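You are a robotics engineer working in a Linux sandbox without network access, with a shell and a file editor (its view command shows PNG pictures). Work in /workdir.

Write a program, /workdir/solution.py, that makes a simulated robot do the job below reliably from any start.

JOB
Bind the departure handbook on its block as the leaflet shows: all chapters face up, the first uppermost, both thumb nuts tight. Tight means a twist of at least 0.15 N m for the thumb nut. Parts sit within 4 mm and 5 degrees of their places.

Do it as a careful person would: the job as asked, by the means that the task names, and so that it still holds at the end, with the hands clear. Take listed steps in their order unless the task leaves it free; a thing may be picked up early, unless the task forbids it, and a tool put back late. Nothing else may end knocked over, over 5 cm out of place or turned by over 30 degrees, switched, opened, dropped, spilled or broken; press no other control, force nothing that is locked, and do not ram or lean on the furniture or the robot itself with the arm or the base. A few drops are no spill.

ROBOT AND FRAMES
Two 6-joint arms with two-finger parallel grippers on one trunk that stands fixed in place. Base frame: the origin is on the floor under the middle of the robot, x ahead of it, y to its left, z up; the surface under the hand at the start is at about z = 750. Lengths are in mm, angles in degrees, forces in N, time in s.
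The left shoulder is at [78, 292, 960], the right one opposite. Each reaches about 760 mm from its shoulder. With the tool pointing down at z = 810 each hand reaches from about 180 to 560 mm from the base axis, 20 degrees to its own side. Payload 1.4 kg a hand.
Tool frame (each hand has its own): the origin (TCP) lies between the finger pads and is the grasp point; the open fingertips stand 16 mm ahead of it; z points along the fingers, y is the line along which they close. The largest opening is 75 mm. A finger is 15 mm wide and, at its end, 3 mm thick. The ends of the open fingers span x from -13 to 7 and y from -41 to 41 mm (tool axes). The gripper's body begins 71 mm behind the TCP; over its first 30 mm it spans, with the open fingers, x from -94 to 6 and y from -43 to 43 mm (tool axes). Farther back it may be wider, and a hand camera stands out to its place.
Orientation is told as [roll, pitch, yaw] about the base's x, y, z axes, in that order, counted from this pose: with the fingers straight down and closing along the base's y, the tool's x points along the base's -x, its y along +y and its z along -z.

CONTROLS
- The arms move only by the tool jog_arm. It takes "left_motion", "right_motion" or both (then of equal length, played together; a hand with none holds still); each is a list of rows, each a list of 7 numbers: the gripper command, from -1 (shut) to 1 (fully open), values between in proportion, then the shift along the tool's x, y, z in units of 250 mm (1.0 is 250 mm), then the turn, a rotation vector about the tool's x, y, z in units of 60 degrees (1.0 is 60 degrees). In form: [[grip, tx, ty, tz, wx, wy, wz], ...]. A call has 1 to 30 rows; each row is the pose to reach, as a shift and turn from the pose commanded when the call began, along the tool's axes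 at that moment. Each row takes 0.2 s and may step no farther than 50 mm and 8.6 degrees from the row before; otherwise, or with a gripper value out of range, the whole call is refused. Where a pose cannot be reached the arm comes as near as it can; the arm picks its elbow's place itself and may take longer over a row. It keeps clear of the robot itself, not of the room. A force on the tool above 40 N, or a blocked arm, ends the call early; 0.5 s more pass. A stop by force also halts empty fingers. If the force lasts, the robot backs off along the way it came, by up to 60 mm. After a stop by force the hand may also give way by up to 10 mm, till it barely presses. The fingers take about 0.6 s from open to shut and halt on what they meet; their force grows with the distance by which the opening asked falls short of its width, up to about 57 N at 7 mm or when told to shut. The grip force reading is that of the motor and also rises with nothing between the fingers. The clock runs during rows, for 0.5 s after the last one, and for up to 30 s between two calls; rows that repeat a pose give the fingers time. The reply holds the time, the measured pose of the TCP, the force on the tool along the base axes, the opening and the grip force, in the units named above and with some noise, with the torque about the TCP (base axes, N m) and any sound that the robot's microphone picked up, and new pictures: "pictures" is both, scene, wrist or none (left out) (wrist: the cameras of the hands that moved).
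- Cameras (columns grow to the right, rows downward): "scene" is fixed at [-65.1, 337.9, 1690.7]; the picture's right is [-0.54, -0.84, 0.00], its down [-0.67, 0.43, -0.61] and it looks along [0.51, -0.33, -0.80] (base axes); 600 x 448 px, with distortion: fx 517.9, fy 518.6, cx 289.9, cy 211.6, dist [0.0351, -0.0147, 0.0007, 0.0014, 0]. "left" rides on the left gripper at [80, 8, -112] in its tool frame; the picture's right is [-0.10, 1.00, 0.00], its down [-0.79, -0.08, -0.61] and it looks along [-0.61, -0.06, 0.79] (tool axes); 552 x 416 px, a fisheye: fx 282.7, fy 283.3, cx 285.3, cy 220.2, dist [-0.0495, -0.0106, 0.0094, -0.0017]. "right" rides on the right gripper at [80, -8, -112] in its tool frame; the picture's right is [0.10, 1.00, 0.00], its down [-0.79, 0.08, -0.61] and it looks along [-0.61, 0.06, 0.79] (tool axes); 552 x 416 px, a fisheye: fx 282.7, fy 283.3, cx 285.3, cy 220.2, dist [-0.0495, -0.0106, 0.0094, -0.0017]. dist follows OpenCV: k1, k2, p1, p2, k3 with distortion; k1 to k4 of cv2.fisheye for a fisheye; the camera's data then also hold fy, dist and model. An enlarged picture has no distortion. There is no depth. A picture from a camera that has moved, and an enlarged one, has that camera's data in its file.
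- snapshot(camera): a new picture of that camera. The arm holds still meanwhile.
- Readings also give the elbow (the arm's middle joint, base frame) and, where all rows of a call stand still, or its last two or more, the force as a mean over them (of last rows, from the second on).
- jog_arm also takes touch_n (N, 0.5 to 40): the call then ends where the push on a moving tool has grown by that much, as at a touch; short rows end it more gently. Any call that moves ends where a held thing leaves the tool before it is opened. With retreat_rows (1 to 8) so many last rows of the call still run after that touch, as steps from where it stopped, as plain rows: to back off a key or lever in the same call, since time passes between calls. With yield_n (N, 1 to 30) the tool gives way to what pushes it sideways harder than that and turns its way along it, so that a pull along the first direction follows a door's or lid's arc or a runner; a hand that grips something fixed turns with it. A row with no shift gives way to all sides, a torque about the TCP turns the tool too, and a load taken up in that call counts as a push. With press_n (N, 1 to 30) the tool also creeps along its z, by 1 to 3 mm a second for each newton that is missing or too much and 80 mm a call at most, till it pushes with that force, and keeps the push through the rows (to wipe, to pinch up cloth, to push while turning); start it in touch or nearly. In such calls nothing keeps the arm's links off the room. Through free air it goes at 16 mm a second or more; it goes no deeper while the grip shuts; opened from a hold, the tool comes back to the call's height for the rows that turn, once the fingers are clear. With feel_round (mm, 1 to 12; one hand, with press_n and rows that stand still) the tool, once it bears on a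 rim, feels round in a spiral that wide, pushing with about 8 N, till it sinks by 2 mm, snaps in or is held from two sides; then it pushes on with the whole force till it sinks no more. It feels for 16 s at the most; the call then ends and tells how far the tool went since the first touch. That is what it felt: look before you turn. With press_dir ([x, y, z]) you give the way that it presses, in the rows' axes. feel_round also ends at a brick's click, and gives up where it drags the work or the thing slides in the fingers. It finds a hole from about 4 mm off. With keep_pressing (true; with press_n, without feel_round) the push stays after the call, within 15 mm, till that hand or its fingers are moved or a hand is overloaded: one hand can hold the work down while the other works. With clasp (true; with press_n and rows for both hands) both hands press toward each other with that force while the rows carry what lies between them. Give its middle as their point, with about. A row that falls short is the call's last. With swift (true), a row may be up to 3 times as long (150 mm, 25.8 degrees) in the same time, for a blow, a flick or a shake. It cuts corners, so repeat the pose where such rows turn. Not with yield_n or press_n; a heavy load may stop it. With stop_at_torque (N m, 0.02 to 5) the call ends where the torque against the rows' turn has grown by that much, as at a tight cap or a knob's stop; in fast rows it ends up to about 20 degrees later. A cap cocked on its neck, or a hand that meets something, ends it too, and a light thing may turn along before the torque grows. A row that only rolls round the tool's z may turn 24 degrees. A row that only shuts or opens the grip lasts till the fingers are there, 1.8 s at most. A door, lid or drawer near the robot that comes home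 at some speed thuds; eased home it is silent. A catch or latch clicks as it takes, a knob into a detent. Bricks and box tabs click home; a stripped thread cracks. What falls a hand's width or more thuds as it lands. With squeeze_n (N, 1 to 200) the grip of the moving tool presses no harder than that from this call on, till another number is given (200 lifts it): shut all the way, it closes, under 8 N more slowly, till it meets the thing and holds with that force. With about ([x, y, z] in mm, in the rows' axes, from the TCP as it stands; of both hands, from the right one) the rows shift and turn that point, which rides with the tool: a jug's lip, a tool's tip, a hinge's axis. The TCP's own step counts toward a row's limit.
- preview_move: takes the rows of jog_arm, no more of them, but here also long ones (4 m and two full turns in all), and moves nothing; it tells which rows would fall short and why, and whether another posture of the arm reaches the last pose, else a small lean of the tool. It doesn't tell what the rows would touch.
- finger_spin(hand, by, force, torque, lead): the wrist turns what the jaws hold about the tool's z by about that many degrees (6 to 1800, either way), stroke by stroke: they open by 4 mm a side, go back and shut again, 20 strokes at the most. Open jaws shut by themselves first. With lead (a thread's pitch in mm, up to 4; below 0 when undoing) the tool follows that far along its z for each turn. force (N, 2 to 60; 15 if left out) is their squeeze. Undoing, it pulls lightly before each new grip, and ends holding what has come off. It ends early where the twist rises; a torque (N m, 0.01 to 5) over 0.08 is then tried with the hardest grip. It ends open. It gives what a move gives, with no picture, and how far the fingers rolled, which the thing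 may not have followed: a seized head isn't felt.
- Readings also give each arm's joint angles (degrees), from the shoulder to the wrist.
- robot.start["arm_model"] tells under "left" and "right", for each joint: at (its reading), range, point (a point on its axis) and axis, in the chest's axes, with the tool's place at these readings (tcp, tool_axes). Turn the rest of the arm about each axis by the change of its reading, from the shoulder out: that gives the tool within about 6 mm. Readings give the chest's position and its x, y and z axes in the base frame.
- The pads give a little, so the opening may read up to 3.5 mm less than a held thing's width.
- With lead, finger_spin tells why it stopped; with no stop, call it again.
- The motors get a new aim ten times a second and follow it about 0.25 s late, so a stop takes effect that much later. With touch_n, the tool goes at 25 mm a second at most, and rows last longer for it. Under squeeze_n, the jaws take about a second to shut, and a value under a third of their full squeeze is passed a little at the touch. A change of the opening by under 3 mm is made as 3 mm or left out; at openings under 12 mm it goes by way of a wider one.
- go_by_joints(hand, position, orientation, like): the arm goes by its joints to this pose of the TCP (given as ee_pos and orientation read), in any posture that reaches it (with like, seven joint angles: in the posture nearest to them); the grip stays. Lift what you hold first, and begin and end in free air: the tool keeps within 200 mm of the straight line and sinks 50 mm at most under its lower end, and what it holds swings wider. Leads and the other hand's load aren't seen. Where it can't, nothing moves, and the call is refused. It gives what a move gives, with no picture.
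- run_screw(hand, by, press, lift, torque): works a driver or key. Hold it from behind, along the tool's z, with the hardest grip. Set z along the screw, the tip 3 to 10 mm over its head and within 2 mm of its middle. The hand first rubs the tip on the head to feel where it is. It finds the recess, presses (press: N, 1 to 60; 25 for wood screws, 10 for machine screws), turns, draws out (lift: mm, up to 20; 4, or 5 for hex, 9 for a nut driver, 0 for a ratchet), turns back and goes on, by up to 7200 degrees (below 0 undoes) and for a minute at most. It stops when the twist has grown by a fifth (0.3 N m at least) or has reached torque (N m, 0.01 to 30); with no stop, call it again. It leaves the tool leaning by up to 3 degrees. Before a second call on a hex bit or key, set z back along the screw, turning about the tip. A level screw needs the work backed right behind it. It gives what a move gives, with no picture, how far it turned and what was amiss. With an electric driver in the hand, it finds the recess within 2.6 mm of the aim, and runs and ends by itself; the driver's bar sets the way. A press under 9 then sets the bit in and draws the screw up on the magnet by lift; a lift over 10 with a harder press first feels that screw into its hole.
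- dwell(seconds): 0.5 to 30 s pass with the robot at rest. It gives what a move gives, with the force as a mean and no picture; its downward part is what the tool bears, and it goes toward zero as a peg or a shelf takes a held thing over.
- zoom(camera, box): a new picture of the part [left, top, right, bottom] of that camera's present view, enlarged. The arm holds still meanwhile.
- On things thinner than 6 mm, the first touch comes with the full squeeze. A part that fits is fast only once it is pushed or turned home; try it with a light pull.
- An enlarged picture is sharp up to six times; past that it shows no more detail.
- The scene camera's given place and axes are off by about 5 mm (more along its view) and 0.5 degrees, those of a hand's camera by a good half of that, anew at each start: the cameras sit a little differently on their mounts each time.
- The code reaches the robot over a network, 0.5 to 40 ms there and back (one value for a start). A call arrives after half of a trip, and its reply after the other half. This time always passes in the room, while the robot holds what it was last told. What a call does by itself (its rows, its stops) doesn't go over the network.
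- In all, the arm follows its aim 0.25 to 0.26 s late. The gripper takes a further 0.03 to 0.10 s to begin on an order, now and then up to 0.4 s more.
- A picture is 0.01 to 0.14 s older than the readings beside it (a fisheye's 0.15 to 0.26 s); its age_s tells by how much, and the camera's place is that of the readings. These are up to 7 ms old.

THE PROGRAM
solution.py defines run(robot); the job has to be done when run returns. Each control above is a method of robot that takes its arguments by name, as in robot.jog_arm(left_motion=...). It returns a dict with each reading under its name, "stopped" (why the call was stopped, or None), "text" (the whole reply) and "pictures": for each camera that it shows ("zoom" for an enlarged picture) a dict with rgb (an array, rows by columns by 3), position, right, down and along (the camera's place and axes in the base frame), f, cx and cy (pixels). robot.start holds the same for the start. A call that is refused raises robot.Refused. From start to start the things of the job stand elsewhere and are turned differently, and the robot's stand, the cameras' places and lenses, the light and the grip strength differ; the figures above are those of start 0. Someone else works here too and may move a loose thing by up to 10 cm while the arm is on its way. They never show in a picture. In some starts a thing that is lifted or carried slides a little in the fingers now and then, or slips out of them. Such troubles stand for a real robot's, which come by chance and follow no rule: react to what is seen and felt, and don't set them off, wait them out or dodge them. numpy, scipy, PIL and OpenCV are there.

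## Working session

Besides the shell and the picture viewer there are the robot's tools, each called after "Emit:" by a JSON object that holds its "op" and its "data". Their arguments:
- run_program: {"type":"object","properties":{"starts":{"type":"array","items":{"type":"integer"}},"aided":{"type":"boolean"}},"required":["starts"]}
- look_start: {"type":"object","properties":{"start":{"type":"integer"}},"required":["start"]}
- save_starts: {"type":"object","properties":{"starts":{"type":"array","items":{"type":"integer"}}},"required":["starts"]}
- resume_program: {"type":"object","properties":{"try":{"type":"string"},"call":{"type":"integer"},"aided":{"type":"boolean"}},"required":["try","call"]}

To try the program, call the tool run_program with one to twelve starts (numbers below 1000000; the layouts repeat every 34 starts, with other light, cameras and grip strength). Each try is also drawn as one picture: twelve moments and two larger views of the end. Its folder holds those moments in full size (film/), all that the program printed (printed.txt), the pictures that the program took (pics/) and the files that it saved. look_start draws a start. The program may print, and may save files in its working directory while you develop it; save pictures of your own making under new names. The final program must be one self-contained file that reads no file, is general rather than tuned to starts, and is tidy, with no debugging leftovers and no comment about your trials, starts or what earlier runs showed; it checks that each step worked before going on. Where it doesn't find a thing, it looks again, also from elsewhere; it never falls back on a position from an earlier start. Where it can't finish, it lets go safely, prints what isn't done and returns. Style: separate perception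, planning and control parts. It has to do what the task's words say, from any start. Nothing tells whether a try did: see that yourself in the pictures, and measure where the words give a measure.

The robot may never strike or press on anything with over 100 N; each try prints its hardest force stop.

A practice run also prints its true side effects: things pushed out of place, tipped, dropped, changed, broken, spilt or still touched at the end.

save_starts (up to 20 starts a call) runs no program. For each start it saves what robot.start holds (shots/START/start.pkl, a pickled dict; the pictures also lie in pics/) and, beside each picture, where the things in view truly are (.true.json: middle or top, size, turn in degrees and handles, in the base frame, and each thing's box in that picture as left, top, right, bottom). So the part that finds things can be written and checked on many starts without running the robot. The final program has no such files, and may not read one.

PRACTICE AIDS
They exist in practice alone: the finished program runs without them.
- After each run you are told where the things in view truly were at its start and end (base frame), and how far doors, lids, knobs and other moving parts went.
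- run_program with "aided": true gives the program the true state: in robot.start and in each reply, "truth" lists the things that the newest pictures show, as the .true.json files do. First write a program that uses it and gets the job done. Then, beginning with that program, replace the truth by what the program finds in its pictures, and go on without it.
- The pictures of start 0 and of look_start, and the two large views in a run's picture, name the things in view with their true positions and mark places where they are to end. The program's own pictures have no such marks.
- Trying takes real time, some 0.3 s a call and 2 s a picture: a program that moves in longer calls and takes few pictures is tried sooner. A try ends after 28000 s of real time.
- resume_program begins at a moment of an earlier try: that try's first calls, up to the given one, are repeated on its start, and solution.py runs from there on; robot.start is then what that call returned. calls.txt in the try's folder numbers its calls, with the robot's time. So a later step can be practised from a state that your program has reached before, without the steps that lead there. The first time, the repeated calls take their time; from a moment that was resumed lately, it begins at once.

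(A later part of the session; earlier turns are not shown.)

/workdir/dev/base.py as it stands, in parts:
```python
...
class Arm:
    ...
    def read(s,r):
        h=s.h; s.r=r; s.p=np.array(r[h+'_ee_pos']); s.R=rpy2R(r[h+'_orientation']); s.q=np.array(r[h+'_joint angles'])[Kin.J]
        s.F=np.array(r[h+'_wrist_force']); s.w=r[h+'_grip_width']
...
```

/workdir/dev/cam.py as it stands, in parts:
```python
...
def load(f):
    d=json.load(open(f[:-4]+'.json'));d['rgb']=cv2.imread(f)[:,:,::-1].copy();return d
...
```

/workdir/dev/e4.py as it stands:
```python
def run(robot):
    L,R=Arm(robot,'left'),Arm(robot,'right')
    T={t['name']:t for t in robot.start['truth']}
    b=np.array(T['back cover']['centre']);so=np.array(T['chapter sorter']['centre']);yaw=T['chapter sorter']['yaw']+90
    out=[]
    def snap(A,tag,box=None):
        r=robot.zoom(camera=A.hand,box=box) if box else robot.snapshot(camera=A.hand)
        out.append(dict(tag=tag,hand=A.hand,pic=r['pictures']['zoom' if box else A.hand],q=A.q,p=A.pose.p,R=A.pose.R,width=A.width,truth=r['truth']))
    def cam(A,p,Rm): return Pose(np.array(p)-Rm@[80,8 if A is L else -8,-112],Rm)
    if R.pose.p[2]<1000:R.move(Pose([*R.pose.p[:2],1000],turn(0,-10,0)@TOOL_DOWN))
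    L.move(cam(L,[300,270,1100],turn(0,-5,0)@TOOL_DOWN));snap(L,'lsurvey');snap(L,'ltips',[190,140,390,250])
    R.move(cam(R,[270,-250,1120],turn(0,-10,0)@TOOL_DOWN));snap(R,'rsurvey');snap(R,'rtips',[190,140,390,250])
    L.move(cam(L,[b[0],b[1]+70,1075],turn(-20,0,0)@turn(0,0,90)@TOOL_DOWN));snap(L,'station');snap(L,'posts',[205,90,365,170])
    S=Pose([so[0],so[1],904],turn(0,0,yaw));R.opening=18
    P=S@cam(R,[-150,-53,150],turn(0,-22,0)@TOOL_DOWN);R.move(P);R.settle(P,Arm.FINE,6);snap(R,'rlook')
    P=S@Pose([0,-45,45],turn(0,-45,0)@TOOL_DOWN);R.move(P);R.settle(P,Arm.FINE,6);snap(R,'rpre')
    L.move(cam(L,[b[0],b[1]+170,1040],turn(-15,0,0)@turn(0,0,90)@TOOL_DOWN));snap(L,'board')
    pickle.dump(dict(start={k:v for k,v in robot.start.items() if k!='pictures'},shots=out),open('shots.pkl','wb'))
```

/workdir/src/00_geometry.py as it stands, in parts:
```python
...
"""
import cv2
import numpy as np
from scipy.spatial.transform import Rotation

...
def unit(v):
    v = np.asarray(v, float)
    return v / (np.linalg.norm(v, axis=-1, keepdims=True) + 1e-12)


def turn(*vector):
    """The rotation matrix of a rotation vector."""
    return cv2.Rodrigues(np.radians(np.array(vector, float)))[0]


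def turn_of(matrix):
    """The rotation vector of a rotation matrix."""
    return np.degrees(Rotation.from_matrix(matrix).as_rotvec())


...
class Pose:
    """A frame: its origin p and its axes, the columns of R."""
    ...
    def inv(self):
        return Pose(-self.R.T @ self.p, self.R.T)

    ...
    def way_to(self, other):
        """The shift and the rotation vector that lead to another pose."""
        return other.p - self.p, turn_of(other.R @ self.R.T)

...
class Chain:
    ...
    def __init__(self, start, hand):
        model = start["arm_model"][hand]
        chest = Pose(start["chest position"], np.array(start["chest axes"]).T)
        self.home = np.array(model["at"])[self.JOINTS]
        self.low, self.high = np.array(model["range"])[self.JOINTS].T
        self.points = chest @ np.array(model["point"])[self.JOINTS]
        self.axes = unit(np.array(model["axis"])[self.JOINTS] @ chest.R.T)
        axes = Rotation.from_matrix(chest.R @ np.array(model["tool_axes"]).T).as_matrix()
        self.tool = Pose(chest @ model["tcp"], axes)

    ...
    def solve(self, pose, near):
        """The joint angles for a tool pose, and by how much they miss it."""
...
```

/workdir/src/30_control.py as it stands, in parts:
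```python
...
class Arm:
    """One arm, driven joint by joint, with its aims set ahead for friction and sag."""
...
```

View /workdir/out/a.png

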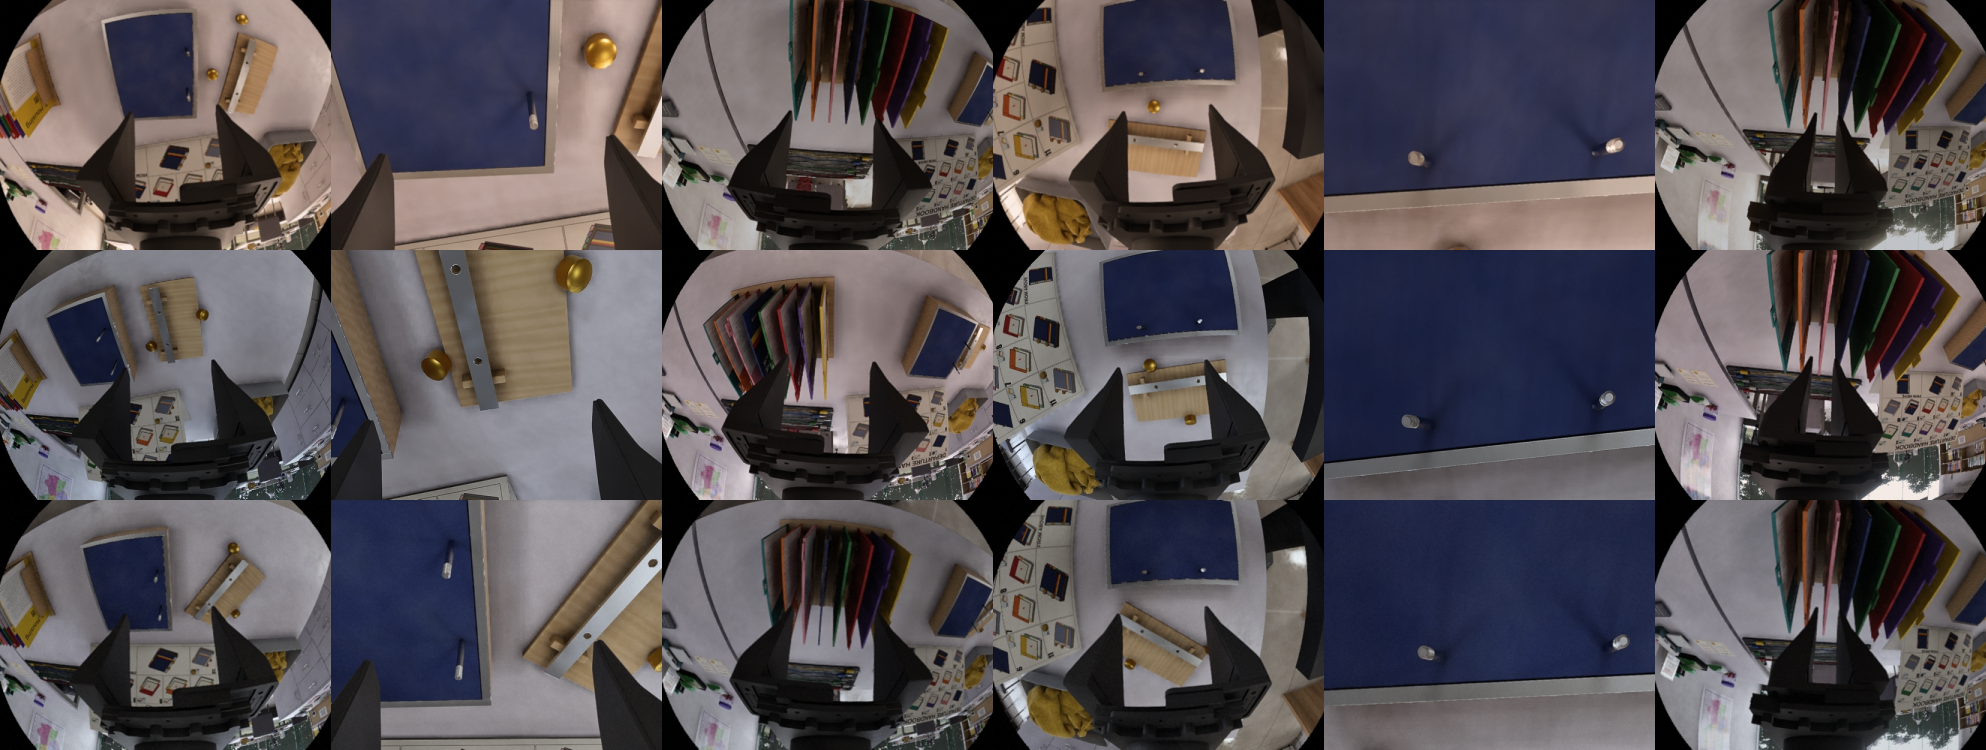

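```bash
cd /workdir
cat > src/10_vision.py <<'E'
# ======================================================================================
# Perception: pictures, colours, and models fitted to edges
# ======================================================================================

# Hue, its tolerance, and the least and most saturation, in log-opponent colour.
HUES = {
    "red": (28, 13, 0.62, 9), "pink": (22, 20, 0.22, 0.75), "orange": (62, 13, 0.62, 9),
    "yellow": (85, 12, 0.62, 9), "green": (140, 22, 0.25, 9), "teal": (205, 22, 0.28, 9),
    "navy": (255, 19, 0.25, 9), "purple": (300, 20, 0.28, 9), "wood": (72, 18, 0.2, 0.68),
    "brass": (78, 18, 0.68, 9), "grey": (0, 999, -1, 0.17),
}


def likeness(rgb, colour):
    """How well white-balanced pixels match a named colour, from 0 to 1."""
    r, g, b = np.moveaxis(np.log(rgb + 6.0), -1, 0)
    u, v = (r - g) / 2 ** 0.5, (r + g - 2 * b) / 6 ** 0.5
    saturation = np.hypot(u, v)
    if colour == "black":
        return np.clip((4.45 - (r + g + b) / 3) / 0.3, 0, 1) * np.clip(3 - saturation / 0.13, 0, 1)
    hue, tolerance, least, most = HUES[colour]
    off = (np.degrees(np.arctan2(v, u)) - hue + 180) % 360 - 180
    return (np.clip(2 - 1.5 * np.abs(off) / tolerance, 0, 1)
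            * np.clip(0.5 + (saturation - least) / 0.14, 0, 1)
            * np.clip(0.5 + (most - saturation) / 0.14, 0, 1))


class Solid:
    """A convex body that may hide things from a camera."""

    def __init__(self, corners):
        self.faces = np.unique(ConvexHull(corners).equations.round(5), axis=0)

    def hides(self, eye, points):
        start = self.faces[:, :3] @ eye + self.faces[:, 3]
        rate = (points - eye) @ self.faces[:, :3].T + 1e-9
        cross = -start / rate
        enter = np.where(rate < 0, cross, 0).max(1)
        leave = np.where(rate > 0, cross, 1).min(1)
        return np.maximum(enter, 0) < np.minimum(leave, 1) - 1e-4


def box_corners(low, high):
    return np.array(list(itertools.product(*zip(low, high))), float)


def hand_solids(tool, width):
    """The gripper's fingers and body, a little enlarged."""
    finger = np.array([[8, -1, 19], [-14, -1, 19], [8, 5, 19], [-14, 5, 19], [8, -1, -75],
                       [8, 31, -55], [8, 31, -75], [-94, -1, -60], [-94, 25, -60]])
    fingers = [(finger + Y * width / 2) * [1, side, 1] for side in (-1, 1)]
    body = box_corners([-94, -56, -140], [8, 56, -62])
    return [Solid(tool @ corners) for corners in fingers + [body]]


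class View:
    """A picture with its camera's pose and lens, and what stands in its way."""

    def __init__(self, picture, offset=(0, 0, 0), balance=(1, 1, 1), solids=()):
        rgb = np.asarray(picture["rgb"], np.float32) * np.float32(balance)
        self.rgb = cv2.GaussianBlur(rgb, (0, 0), 0.7)
        axes = Rotation.from_matrix(np.c_[picture["right"], picture["down"], picture["along"]])
        self.pose = Pose(np.add(picture["position"], offset), axes.as_matrix())
        self.focal = np.array([picture["f"], picture.get("fy", picture["f"])])
        self.centre = np.array([picture["cx"], picture["cy"]])
        self.model, self.dist = picture.get("model"), picture.get("dist")
        self.solids = list(solids)

    def project(self, points):
        local = self.pose.inv @ np.reshape(points, (-1, 3))
        if self.model == "fisheye":
            radius = np.hypot(local[:, 0], local[:, 1]) + 1e-9
            angle = np.arctan2(radius, local[:, 2])
            bent = angle * np.polyval(np.r_[self.dist[::-1], 1], np.minimum(angle, 1.5) ** 2)
            flat = local[:, :2] * (bent / radius)[:, None]
        else:
            flat = local[:, :2] / np.maximum(local[:, 2:], 1e-3)
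            if self.model:
                square = np.minimum((flat ** 2).sum(1, keepdims=True), 1)
                flat = flat * (1 + self.dist[0] * square + self.dist[1] * square ** 2)
        return flat * self.focal + self.centre

    def sees(self, points, solids=()):
        points = np.reshape(points, (-1, 3))
        pixels = self.project(points)
        seen = ((pixels > 3) & (pixels < np.array(self.rgb.shape[1::-1]) - 4)).all(1)
        if self.model == "fisheye":
            seen &= np.linalg.norm((pixels - self.centre) / self.focal, axis=1) < 0.98
        for solid in self.solids + list(solids):
            seen[seen] = ~solid.hides(self.pose.p, points[seen])
        return seen

    def at(self, pixels):
        """The colours at an array of pixel positions."""
        grid = np.clip(pixels, -9, 9999).astype(np.float32).reshape(len(pixels), -1, 2)
        rgb = cv2.remap(self.rgb, grid, None, cv2.INTER_LINEAR, borderMode=cv2.BORDER_REPLICATE)
        return rgb.reshape(*pixels.shape[:-1], 3)

    def share(self, points, colour):
        """How much of the visible ones of these points has the colour."""
        points = points[self.sees(points)]
        return float(likeness(self.at(self.project(points)), colour).mean()) if len(points) else 0.0


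def grid_points(low, high, z, step):
    xs, ys = (np.arange(a, b + 1e-6, step) for a, b in zip(low, high))
    return np.stack(np.meshgrid(xs, ys, [z], indexing="ij"), -1)[:, :, 0]


def patch(low, high, step=4.0, z=0.0):
    return grid_points(low, high, z, step).reshape(-1, 3)


def search_plane(view, pattern, z, low, high, yaws, step=3.0, count=1):
    """Finds where a pattern of (points, colour, weight) lies best on a level plane.

    Returns (pose, score) for the best places; a perfect and wholly visible match scores 1.
    """
    grid = grid_points(low, high, z, step)
    seen = view.sees(grid).reshape(grid.shape[:2])
    rgb = view.at(view.project(grid).reshape(*seen.shape, 2))
    maps = {colour: cv2.GaussianBlur(np.float32((2 * likeness(rgb, colour) - 1) * seen), (0, 0), 0.8)
            for _, colour, _ in pattern}
    reach = int(max(np.linalg.norm(points, axis=1).max() for points, _, _ in pattern) / step) + 2
    scores = np.zeros((len(yaws), *seen.shape), np.float32)
    for score, yaw in zip(scores, yaws):
        kernels = {colour: np.zeros((2 * reach + 1,) * 2, np.float32) for colour in maps}
        for points, colour, weight in pattern:
            cells = np.round(points @ turn(0, 0, yaw).T / step).astype(int)[:, :2] + reach
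            np.add.at(kernels[colour], tuple(cells.T), weight / len(points))
        for colour, kernel in kernels.items():
            score += cv2.filter2D(maps[colour], -1, kernel, borderType=cv2.BORDER_CONSTANT)
    scores /= sum(abs(weight) for _, _, weight in pattern)
    places = []
    for _ in range(count):
        k, i, j = np.unravel_index(scores.argmax(), scores.shape)
        places.append((Pose(grid[i, j], turn(0, 0, yaws[k])), float(scores[k, i, j])))
        scores[:, np.linalg.norm(grid - grid[i, j], axis=2) < 22] = -1
    return places


class Edges:
    """Points on a model's edges, each with its edge's direction and the coloured side."""

    def __init__(self):
        self.rows = np.zeros((0, 3, 3))
        self.colours = np.zeros(0, "U12")
        self.solids = []

    def add(self, points, along, inward, colour):
        self.rows = np.vstack([self.rows, np.stack(np.broadcast_arrays(points, along, inward), 1)])
        self.colours = np.r_[self.colours, [colour] * len(points)]

    def line(self, a, b, inward, colour, step=5.0):
        a, b = np.array(a, float), np.array(b, float)
        count = max(2, int(np.linalg.norm(b - a) / step))
        shares = (np.arange(count)[:, None] + 0.75) / (count + 0.5)
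        self.add(a + shares * (b - a), unit(b - a), unit(inward), colour)

    def arc(self, centre, radius, angles, side, colour):
        """A level arc; side is 1 where the colour lies outside it and -1 where inside."""
        angles = np.radians(angles)
        outward = np.c_[np.cos(angles), np.sin(angles), 0 * angles]
        self.add(centre + radius * outward, np.cross(Z, outward), side * outward, colour)

    def outline(self, low, high, eye, colour, step=5.0):
        """The silhouette of a box as seen from the eye."""
        bounds = np.array([low, high], float)
        facing = np.array([eye < bounds[0], eye > bounds[1]])
        for k, (i, j) in enumerate([(1, 2), (2, 0), (0, 1)]):
            for m, n in itertools.product((0, 1), repeat=2):
                if facing[m, i] != facing[n, j]:
                    ends, inward = bounds.copy(), np.zeros(3)
                    ends[:, i], ends[:, j] = bounds[m, i], bounds[n, j]
                    inward[i], inward[j] = 1 - 2 * m, 1 - 2 * n
                    self.line(*ends, inward, colour, step)


def match_edges(view, edges, pose, reach):
    """Looks across each visible edge, up to reach pixels, for the end of its colour.

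    Returns the model's points, the pixels found, the outward normals and the matches' strengths.
    """
    seen = view.sees(pose @ edges.rows[:, 0])
    for solid in edges.solids:
        seen[seen] = ~solid.hides(pose.inv @ view.pose.p, edges.rows[seen, 0])
    if not seen.any():
        return np.zeros((0, 3)), np.zeros((0, 2)), np.zeros((0, 2)), np.zeros(0)
    (points, along, inward), colours = edges.rows[seen].transpose(1, 0, 2), edges.colours[seen]
    pixels = view.project(pose @ points)
    normals = unit(view.project(pose @ (points + 0.1 * along)) - pixels)[:, ::-1] * [1, -1]
    inside = view.project(pose @ (points + 0.1 * inward)) - pixels
    normals *= np.where((normals * inside).sum(1, keepdims=True) > 0, -1, 1)
    offsets = np.arange(-reach - 3, reach + 3.1, 0.5)
    rgb = view.at(pixels[:, None] + offsets[None, :, None] * normals[:, None])
    like = np.zeros(rgb.shape[:2])
    for colour in set(colours):
        match = likeness(rgb[colours == colour], colour.removeprefix("not "))
        like[colours == colour] = 1 - match if colour.startswith("not ") else match
    shifted = [np.s_[:, 6 + k:len(offsets) - 6 + k] for k in range(-6, 7)]
    ending = (np.mean([like[s] for s in shifted[1:5]], 0)
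              * (1 - 0.8 * np.mean([like[s] for s in shifted[9:]], 0)))
    change = np.linalg.norm(rgb[shifted[8]] - rgb[shifted[4]], axis=2)
    peak = (change >= np.roll(change, 1, 1)) & (change >= np.roll(change, -1, 1))
    peak[:, [0, -1]] = False
    strength = peak * ending * change / (change + 8)
    best = np.clip((strength * (1 - 0.3 * (offsets[6:-6] / reach) ** 2)).argmax(1), 1, None)
    rows = np.arange(len(best))
    a, b, c = (change[rows, best + k] for k in (-1, 0, 1))
    found = offsets[6 + best] + 0.25 * np.clip((c - a) / (2 * b - a - c + 1e-6), -1, 1)
    return points, pixels + found[:, None] * normals, normals, strength[rows, best]


def fit_edges(view, model, guess, reaches, spread=(15, 15, 15, 5, 5, 5)):
    """Moves a model from a guessed pose onto its edges in the picture.

    model(eye) gives the edges in the model's frame, and spread how far the guess may be off along
    and about the model's axes. Returns the pose and the share of the edges that bear it out.
    """
    spread, state = np.array(spread, float), np.zeros(6)

    def posed(x):
        return guess @ Pose(x[:3] * spread[:3], turn(*(x[3:] * spread[3:])))

    for reach in reaches:
        pose = posed(state)
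        points, found, normals, strength = match_edges(view, model(pose.inv @ view.pose.p), pose, reach)
        if (strength > 0.15).sum() < 8:
            return guess, 0.0

        def misses(x):
            return ((view.project(posed(x) @ points) - found) * normals).sum(1)

        for scale in np.array([1, 0.7, 0.5, 0.35, 0.25]) * max(reach, 3) * 0.8:
            miss = misses(state)
            J = np.array([(misses(state + 0.01 * e) - miss) / 0.01 for e in np.eye(6)]).T
            weight = (strength > 0.15) * strength / scale ** 2 / (1 + (miss / scale) ** 2) ** 2
            state -= np.linalg.solve(J.T * weight @ J + np.eye(6), J.T @ (weight * miss) + state)
    return posed(state), float(((np.abs(misses(state)) < 1.5) & (strength > 0.15)).mean())


E
cat > src/12_things.py <<'E'
# ======================================================================================
# Perception: the things of the job
# ======================================================================================

TABLE = 750.0

# The sheets in the leaflet's order, from the bottom up: thickness, place of the tab along the
# fore-edge, and slot in the sorter. A sheet's frame lies in its middle: x runs up the page,
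# y to the spine and z out of its face.
Sheet = collections.namedtuple("Sheet", "name colour thickness tab slot")
SHEETS = [
    Sheet("daily life chapter", "pink", 4.0, -87, 5),
    Sheet("enrolment chapter", "purple", 4.0, -58, 1),
    Sheet("insurance chapter", "teal", 4.0, -29, 7),
    Sheet("bank chapter", "green", 4.0, 0, 3),
    Sheet("housing chapter", "yellow", 4.0, 29, 0),
    Sheet("flight chapter", "orange", 4.0, 58, 6),
    Sheet("visa chapter", "red", 4.0, 87, 2),
    Sheet("front cover", "navy", 3.0, None, 4),
]
HALF_LENGTH, HALF_WIDTH = 105.0, 74.0
HOLES = np.array([[-40.0, 62.0, 0.0], [40.0, 62.0, 0.0]])
HOLE_RADIUS = 3.25

# The book's frame lies in the middle of the back cover's upper face, with a sheet's axes.
BOOK_LEVEL = 813.0
POST_HEIGHT, POST_RADIUS = 46.0, 2.5

# The sorter's frame lies in the middle of the standing sheets' upper edges, with x along them.
SORTER_LEVEL = 904.0


def slot_pose(sheet):
    """Where a sheet stands, in the sorter's frame."""
    return Pose([0, 105 - 30 * sheet.slot, -HALF_WIDTH], turn(-90, 0, 0))


def sheet_boxes(sheet):
    half = np.array([HALF_LENGTH, HALF_WIDTH, sheet.thickness / 2])
    boxes = [np.array([-half, half])]
    if sheet.tab is not None:
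        boxes.append(np.array([[sheet.tab - 13, -85, -1.5], [sheet.tab + 13, -HALF_WIDTH, 1.5]]))
    return boxes


def sorter_model(sheets, others=()):
    """The outlines of standing sheets; the others only hide them."""
    def boxes(group):
        return [(np.sort(slot_pose(sheet) @ box, axis=0), sheet.colour)
                for sheet in group for box in sheet_boxes(sheet)]

    solids = [Solid(box_corners(low + 0.3, high - 0.3)) for (low, high), _ in boxes([*sheets, *others])]
    solids.append(Solid(box_corners([-82, -125, -160], [82, 125, -97])))
    solids.append(Solid(box_corners([-115, -125, -160], [115, 125, -146])))

    def model(eye):
        edges = Edges()
        edges.solids = solids
        for (low, high), colour in boxes(sheets):
            edges.outline(low, high, eye, colour)
        return edges

    return model


def find_sorter(view, sheets, low=(200, -620), high=(720, 120), yaws=range(-36, 37, 3)):
    pattern = []
    for sheet in sheets:
        edge = patch((-100, 0), (100, 0)) + Y * slot_pose(sheet).p[1]
        beside = np.vstack([edge + 9 * Y, edge - 9 * Y, edge[:8] - 38 * X, edge[-8:] + 38 * X])
        pattern += [(edge, sheet.colour, 1.0), (beside, sheet.colour, -0.7)]
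    guess, _ = search_plane(view, pattern, SORTER_LEVEL, low, high, yaws)[0]
    return fit_edges(view, sorter_model(sheets), guess, (24, 16, 10, 6, 3), (20, 15, 12, 3, 3, 4))


def cover_model(eye):
    edges = Edges()
    edges.outline([-HALF_LENGTH, -HALF_WIDTH, -0.1], [HALF_LENGTH, HALF_WIDTH, 0], eye, "navy")
    return edges


def find_book(view):
    """The bare back cover on its block."""
    around = patch((-125, -94), (125, 94))
    rim = around[(np.abs(around[:, :2]) > [HALF_LENGTH + 4, HALF_WIDTH + 4]).any(1)]
    pattern = [(patch((-100, -70), (100, 70)), "navy", 1.0), (rim, "navy", -0.7)]
    guess, _ = search_plane(view, pattern, BOOK_LEVEL, (200, -160), (720, 500), range(-30, 31, 5))[0]
    return fit_edges(view, cover_model, guess, (24, 14, 8, 4, 3), (15, 15, 12, 3, 3, 4))


def white_balance(view):
    """The gains that make the table's top grey."""
    points = patch((220, -500), (620, 560), 10, TABLE)
    rgb = view.at(view.project(points[view.sees(points)]))
    plain = rgb[(np.ptp(rgb, axis=1) < 0.3 * rgb.max(1)) & (rgb.mean(1) > 80)]
    return plain.mean() / np.median(plain, axis=0) if len(plain) > 50 else np.ones(3)


E
sed -i 's/^import cv2$/import collections\nimport itertools\n\nimport cv2/; s/^from scipy.spatial.transform import Rotation/from scipy.spatial import ConvexHull\nfrom scipy.spatial.transform import Rotation/' src/00_geometry.py
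cat > dev/lib.py <<'E'
import glob,json,pickle,time,sys
for _f in sorted(glob.glob('/workdir/src/*.py')): exec(compile(open(_f).read(),_f,'exec'))
np.set_printoptions(precision=2,suppress=True,linewidth=220)
def dbg(*a,level=1): print(*a)
def ps(P): return f"{P.p.round(1)} {turn_of(P.R).round(1)}"
def loadpic(f):
    d=json.load(open(f[:-4]+'.json'));d['rgb']=cv2.imread(f)[:,:,::-1].copy()
    if 'dist' in d:d['dist']=np.array(d['dist'])
    return d
def overlay(view,items,sc=1.5,crop=None):
    im=cv2.resize(np.clip(view.rgb[:,:,::-1],0,255).astype(np.uint8),None,fx=sc,fy=sc,interpolation=cv2.INTER_CUBIC)
    for model,pose in items:
        pts,found,nr,st=match_edges(view,model(pose.inv@view.pose.p),pose,3)
        if not len(pts):continue
        px=view.project(pose@pts)
        for a,b,s in zip(px,found,st):
            ok=s>0.15 and np.linalg.norm(a-b)<1.5
            cv2.circle(im,tuple((((a+.5)*sc-.5)*16).astype(int).tolist()),14,(0,255,0) if ok else (255,0,255),-1,cv2.LINE_AA,4)
    if crop is not None:
        c=((view.project(crop[0])[0]+.5)*sc).astype(np.float32);im=cv2.getRectSubPix(im,crop[1],(float(c[0]),float(c[1])))
    return im
def sheet(ims,cols,f='out/a.png'):
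    H=max(i.shape[0] for i in ims);W=max(i.shape[1] for i in ims);o=[]
    for i in ims:
        c=np.zeros((H,W,3),np.uint8);c[:i.shape[0],:i.shape[1]]=i;o.append(c)
    while len(o)%cols:o.append(np.zeros_like(o[0]))
    cv2.imwrite(f,np.vstack([np.hstack(o[r:r+cols]) for r in range(0,len(o),cols)]))
def hs(rgb):
    r,g,b=np.moveaxis(np.log(rgb+6.0),-1,0);u,v=(r-g)/2**.5,(r+g-2*b)/6**.5
    return np.degrees(np.arctan2(v,u))%360,np.hypot(u,v),(r+g+b)/3
E
cat > dev/t2.py <<'E'
exec(open('dev/lib.py').read())
ims=[];C={}
for st in(2,11,15,32):
    D=pickle.load(open(f'runs/008_start{st}/shots.pkl','rb'));T={t['name']:t for t in D['start']['truth']};bal={}
    B=Pose([*T['back cover']['centre'][:2],813]);S=Pose([*T['chapter sorter']['centre'][:2],904],turn(0,0,T['chapter sorter']['yaw']+90))
    for s in D['shots']:
        tool=Pose(s['p'],s['R']);sol=hand_solids(tool,s['width'])
        if 'survey' in s['tag']:bal[s['hand']]=white_balance(View(s['pic'],solids=sol))
        v=View(s['pic'],balance=bal[s['hand']],solids=sol);t=time.time()
        if s['tag'] in('lsurvey','station'): P,q=find_book(v);m=cover_model;TP=B
        elif s['tag'] in('rsurvey','rlook','rpre'):
            m=sorter_model(SHEETS);TP=S
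            P,q=find_sorter(v,SHEETS) if s['tag']!='rpre' else fit_edges(v,m,P,(24,16,10,6,3))
            for sh in SHEETS:
                pts=P@(patch((-100,0),(100,0))+Y*slot_pose(sh).p[1]);pts=pts[v.sees(pts)]
                if s['tag']=='rlook':C.setdefault(sh.colour,[]).append(np.array(hs(v.at(v.project(pts)))).T)
        else: continue
        true=TP@P.inv@tool
        print(st,s['tag'],ps(P),round(q,2),'tool err',*[a.round(1) for a in tool.way_to(true)],round(time.time()-t,2))
        if st==11 or (st==15 and s['tag']=='rlook'):ims.append(overlay(v,[(m,P)],1.15))
for c,v in C.items():print(c,np.percentile(np.vstack(v),[5,50,95],axis=0).T.round(2).tolist())
sheet(ims,3)
E
python3 dev/t2.py
```

```text
2 lsurvey [408.2 223.2 812. ] [ 0.2 -0.3 -2.7] 0.96 tool err [-0.9 -4.5  1. ] [-0.2  0.3  2.7] 0.15
2 rsurvey [ 372.9 -196.7  903.2] [0.2 2.  0.5] 0.72 tool err [-3.3 -1.8  0.6] [-0.2 -2.  -0.5] 1.18
2 station [402.8 218.1 813.1] [ 0.3 -1.4 -2.3] 1.0 tool err [ 4.1  2.  -0.9] [-0.3  1.4  2.3] 0.12
2 rlook [ 374.6 -197.5  901.2] [0.1 2.1 0.6] 0.77 tool err [-3.9 -0.9  1.6] [-0.1 -2.1 -0.6] 1.17
2 rpre [ 375.  -198.9  900.8] [-0.3  1.9  0.6] 0.63 tool err [-3.1 -0.4  2.9] [ 0.3 -1.9 -0.6] 0.13
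11 lsurvey [452.5  74.6 804.4] [1.2 3.6 1. ] 0.77 tool err [-2.9 -0.7  0.4] [-1.2 -3.6 -1. ] 0.13
11 rsurvey [ 470.3 -356.7  900.6] [-1.3  1.5  5.3] 0.66 tool err [-1.6  3.3  3.6] [ 1.4 -1.4 -0.3] 1.18
11 station [454.7  74.4 808.1] [1.9 3.1 0.9] 0.97 tool err [-2.  -1.2  1.7] [-1.9 -3.1 -0.9] 0.13
11 rlook [ 356.8 -364.6  901.1] [-1.2  1.8  4.7] 0.39 tool err [112.   12.3   4.6] [ 1.3 -1.7  0.3] 1.13
11 rpre [ 359.6 -362.7  899.9] [-1.1  1.   3.6] 0.42 tool err [111.4  13.4   5.4] [ 1.1 -0.9  1.4] 0.11
15 lsurvey [418.1  58.9 812.4] [-0.7 -3.3 -1.2] 0.84 tool err [-4.   7.4  4.5] [0.7 3.3 1.2] 0.13
15 rsurvey [ 425.2 -346.4  893.1] [  1.6   1.7 -11.8] 0.63 tool err [-10.1  -0.6   6.1] [-1.7 -1.5 -1.2] 1.15
15 station [420.3  65.6 815.1] [-0.3 -4.1 -1.1] 1.0 tool err [-5.4  2.8 -1.5] [0.3 4.1 1.1] 0.13
15 rlook [ 425.3 -349.7  899.4] [  0.5   0.8 -11.5] 0.67 tool err [-11.3  -0.1   4.2] [-0.6 -0.8 -1.5] 1.13
15 rpre [ 425.1 -354.1  902.5] [ -0.5   1.  -11.5] 0.65 tool err [-11.    2.4   0.8] [ 0.4 -1.  -1.5] 0.13
32 lsurvey [443.5 170.  809.5] [ 1.   2.8 -3.4] 0.98 tool err [ 0.  -1.6 -1.1] [-1.  -2.8  3.4] 0.13
32 rsurvey [ 436.5 -239.4  902.6] [-0.6 -2.1 -0.3] 0.65 tool err [-2.2 -5.   3.8] [ 0.6  2.1 -0.7] 1.15
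32 station [449.9 166.6 813.1] [ 0.4  0.9 -2.7] 0.96 tool err [ 0.8  4.  -0.7] [-0.4 -0.9  2.7] 0.12
32 rlook [ 435.  -240.9  903.7] [-0.5 -1.9 -0.2] 0.74 tool err [-3.1 -3.2  1.1] [ 0.5  1.9 -0.8] 1.14
32 rpre [ 433.5 -241.1  907.2] [-0.7 -1.8 -0.6] 0.62 tool err [-2.6 -3.4 -3.7] [ 0.7  1.8 -0.4] 0.13
pink [[14.64, 18.91, 24.78], [0.16, 0.23, 0.27], [4.68, 4.79, 5.04]]
purple [[283.64, 294.08, 304.39], [0.31, 0.39, 0.54], [3.26, 4.18, 4.42]]
teal [[205.9, 210.18, 212.33], [0.23, 0.5, 0.66], [3.83, 4.28, 4.56]]
green [[147.42, 162.3, 170.38], [0.3, 0.41, 0.47], [2.9, 4.13, 4.41]]
yellow [[81.36, 82.83, 84.24], [0.51, 0.64, 0.92], [3.9, 4.6, 4.77]]
orange [[59.07, 62.57, 64.52], [0.61, 0.76, 0.87], [4.33, 4.44, 4.71]]
red [[28.18, 30.78, 36.42], [0.5, 0.79, 0.91], [3.4, 3.98, 4.24]]
navy [[253.05, 255.43, 259.43], [0.25, 0.42, 0.5], [3.7, 3.93, 4.32]]
```

View /workdir/out/a.png

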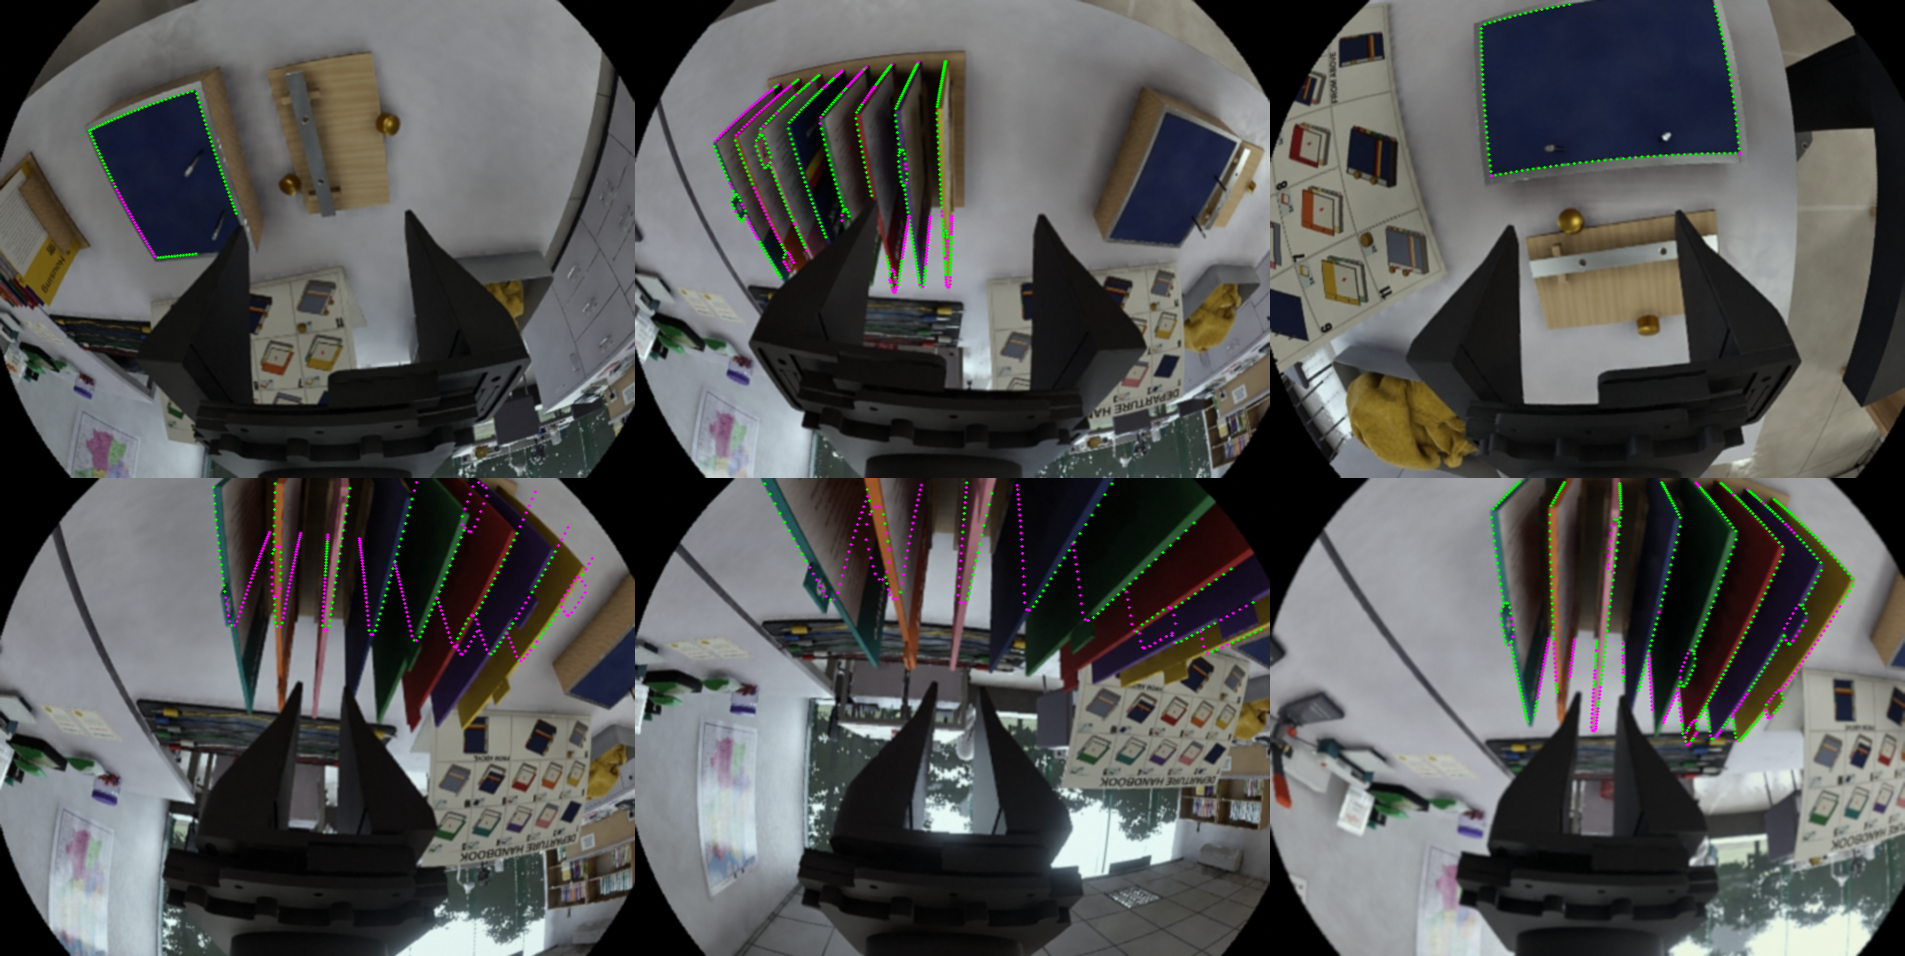

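```bash
cd /workdir && ls -la . src dev runs | head -100
```

```text
.:
total 64
drwxr-xr-x 10 agent agent  4096 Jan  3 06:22 .
drwxr-xr-x 22 root  root   4096 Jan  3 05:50 ..
drwxr-xr-x  2 agent agent  4096 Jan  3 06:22 __pycache__
-rwxr-xr-x  1 agent agent   248 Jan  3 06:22 build.sh
drwxr-xr-x  2 agent agent  4096 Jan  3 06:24 dev
drwxr-xr-x  2 agent agent  4096 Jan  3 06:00 out
drwxr-xr-x  2 agent agent  4096 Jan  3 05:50 pics
drwxr-xr-x 16 agent agent  4096 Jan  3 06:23 runs
drwxr-xr-x 36 agent agent  4096 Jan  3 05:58 shots
-rw-r--r--  1 agent agent 15246 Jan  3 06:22 solution.py
drwxr-xr-x  2 agent agent  4096 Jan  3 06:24 src
drwxr-xr-x  3 agent agent  4096 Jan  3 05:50 start0

dev:
total 68
drwxr-xr-x  2 agent agent 4096 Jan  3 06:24 .
drwxr-xr-x 10 agent agent 4096 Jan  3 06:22 ..
-rw-r--r--  1 agent agent 1532 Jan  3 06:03 base.py
-rw-r--r--  1 agent agent 1236 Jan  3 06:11 cam.py
-rw-r--r--  1 agent agent  511 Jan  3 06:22 dbg.py
-rw-r--r--  1 agent agent 1059 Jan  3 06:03 e1.py
-rw-r--r--  1 agent agent  891 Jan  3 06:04 e2.py
-rw-r--r--  1 agent agent 2985 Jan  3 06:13 e3.py
-rw-r--r--  1 agent agent 1485 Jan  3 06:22 e4.py
-rw-r--r--  1 agent agent 1716 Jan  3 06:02 kin.py
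-rw-r--r--  1 agent agent 1638 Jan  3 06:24 lib.py
-rw-r--r--  1 agent agent  483 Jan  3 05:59 mont.py
-rw-r--r--  1 agent agent  758 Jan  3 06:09 plot.py
-rw-r--r--  1 agent agent 1289 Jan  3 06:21 reach.py
-rw-r--r--  1 agent agent  666 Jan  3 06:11 t1.py
-rw-r--r--  1 agent agent 1433 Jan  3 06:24 t2.py
-rw-r--r--  1 agent agent  636 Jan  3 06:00 tile.py

runs:
total 64
drwxr-xr-x 16 agent agent 4096 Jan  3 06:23 .
drwxr-xr-x 10 agent agent 4096 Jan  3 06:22 ..
drwxr-xr-x  4 agent agent 4096 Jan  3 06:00 003_start10
drwxr-xr-x  4 agent agent 4096 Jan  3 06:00 003_start28
drwxr-xr-x  4 agent agent 4096 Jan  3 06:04 004_start10
drwxr-xr-x  4 agent agent 4096 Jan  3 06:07 005_start4
drwxr-xr-x  4 agent agent 4096 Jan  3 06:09 005_start5
drwxr-xr-x  4 agent agent 4096 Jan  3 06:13 006_start5
drwxr-xr-x  4 agent agent 4096 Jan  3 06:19 007_start4
drwxr-xr-x  4 agent agent 4096 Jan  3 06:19 007_start5
drwxr-xr-x  4 agent agent 4096 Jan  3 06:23 008_start11
drwxr-xr-x  4 agent agent 4096 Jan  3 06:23 008_start15
drwxr-xr-x  4 agent agent 4096 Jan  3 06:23 008_start2
drwxr-xr-x  4 agent agent 4096 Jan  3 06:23 008_start21
drwxr-xr-x  4 agent agent 4096 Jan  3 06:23 008_start30
drwxr-xr-x  4 agent agent 4096 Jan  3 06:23 008_start32

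src:
total 44
drwxr-xr-x  2 agent agent  4096 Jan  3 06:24 .
drwxr-xr-x 10 agent agent  4096 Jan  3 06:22 ..
-rw-r--r--  1 agent agent  4680 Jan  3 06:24 00_geometry.py
-rw-r--r--  1 agent agent 11872 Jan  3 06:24 10_vision.py
-rw-r--r--  1 agent agent  4037 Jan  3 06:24 12_things.py
-rw-r--r--  1 agent agent  8644 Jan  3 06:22 30_control.py
```

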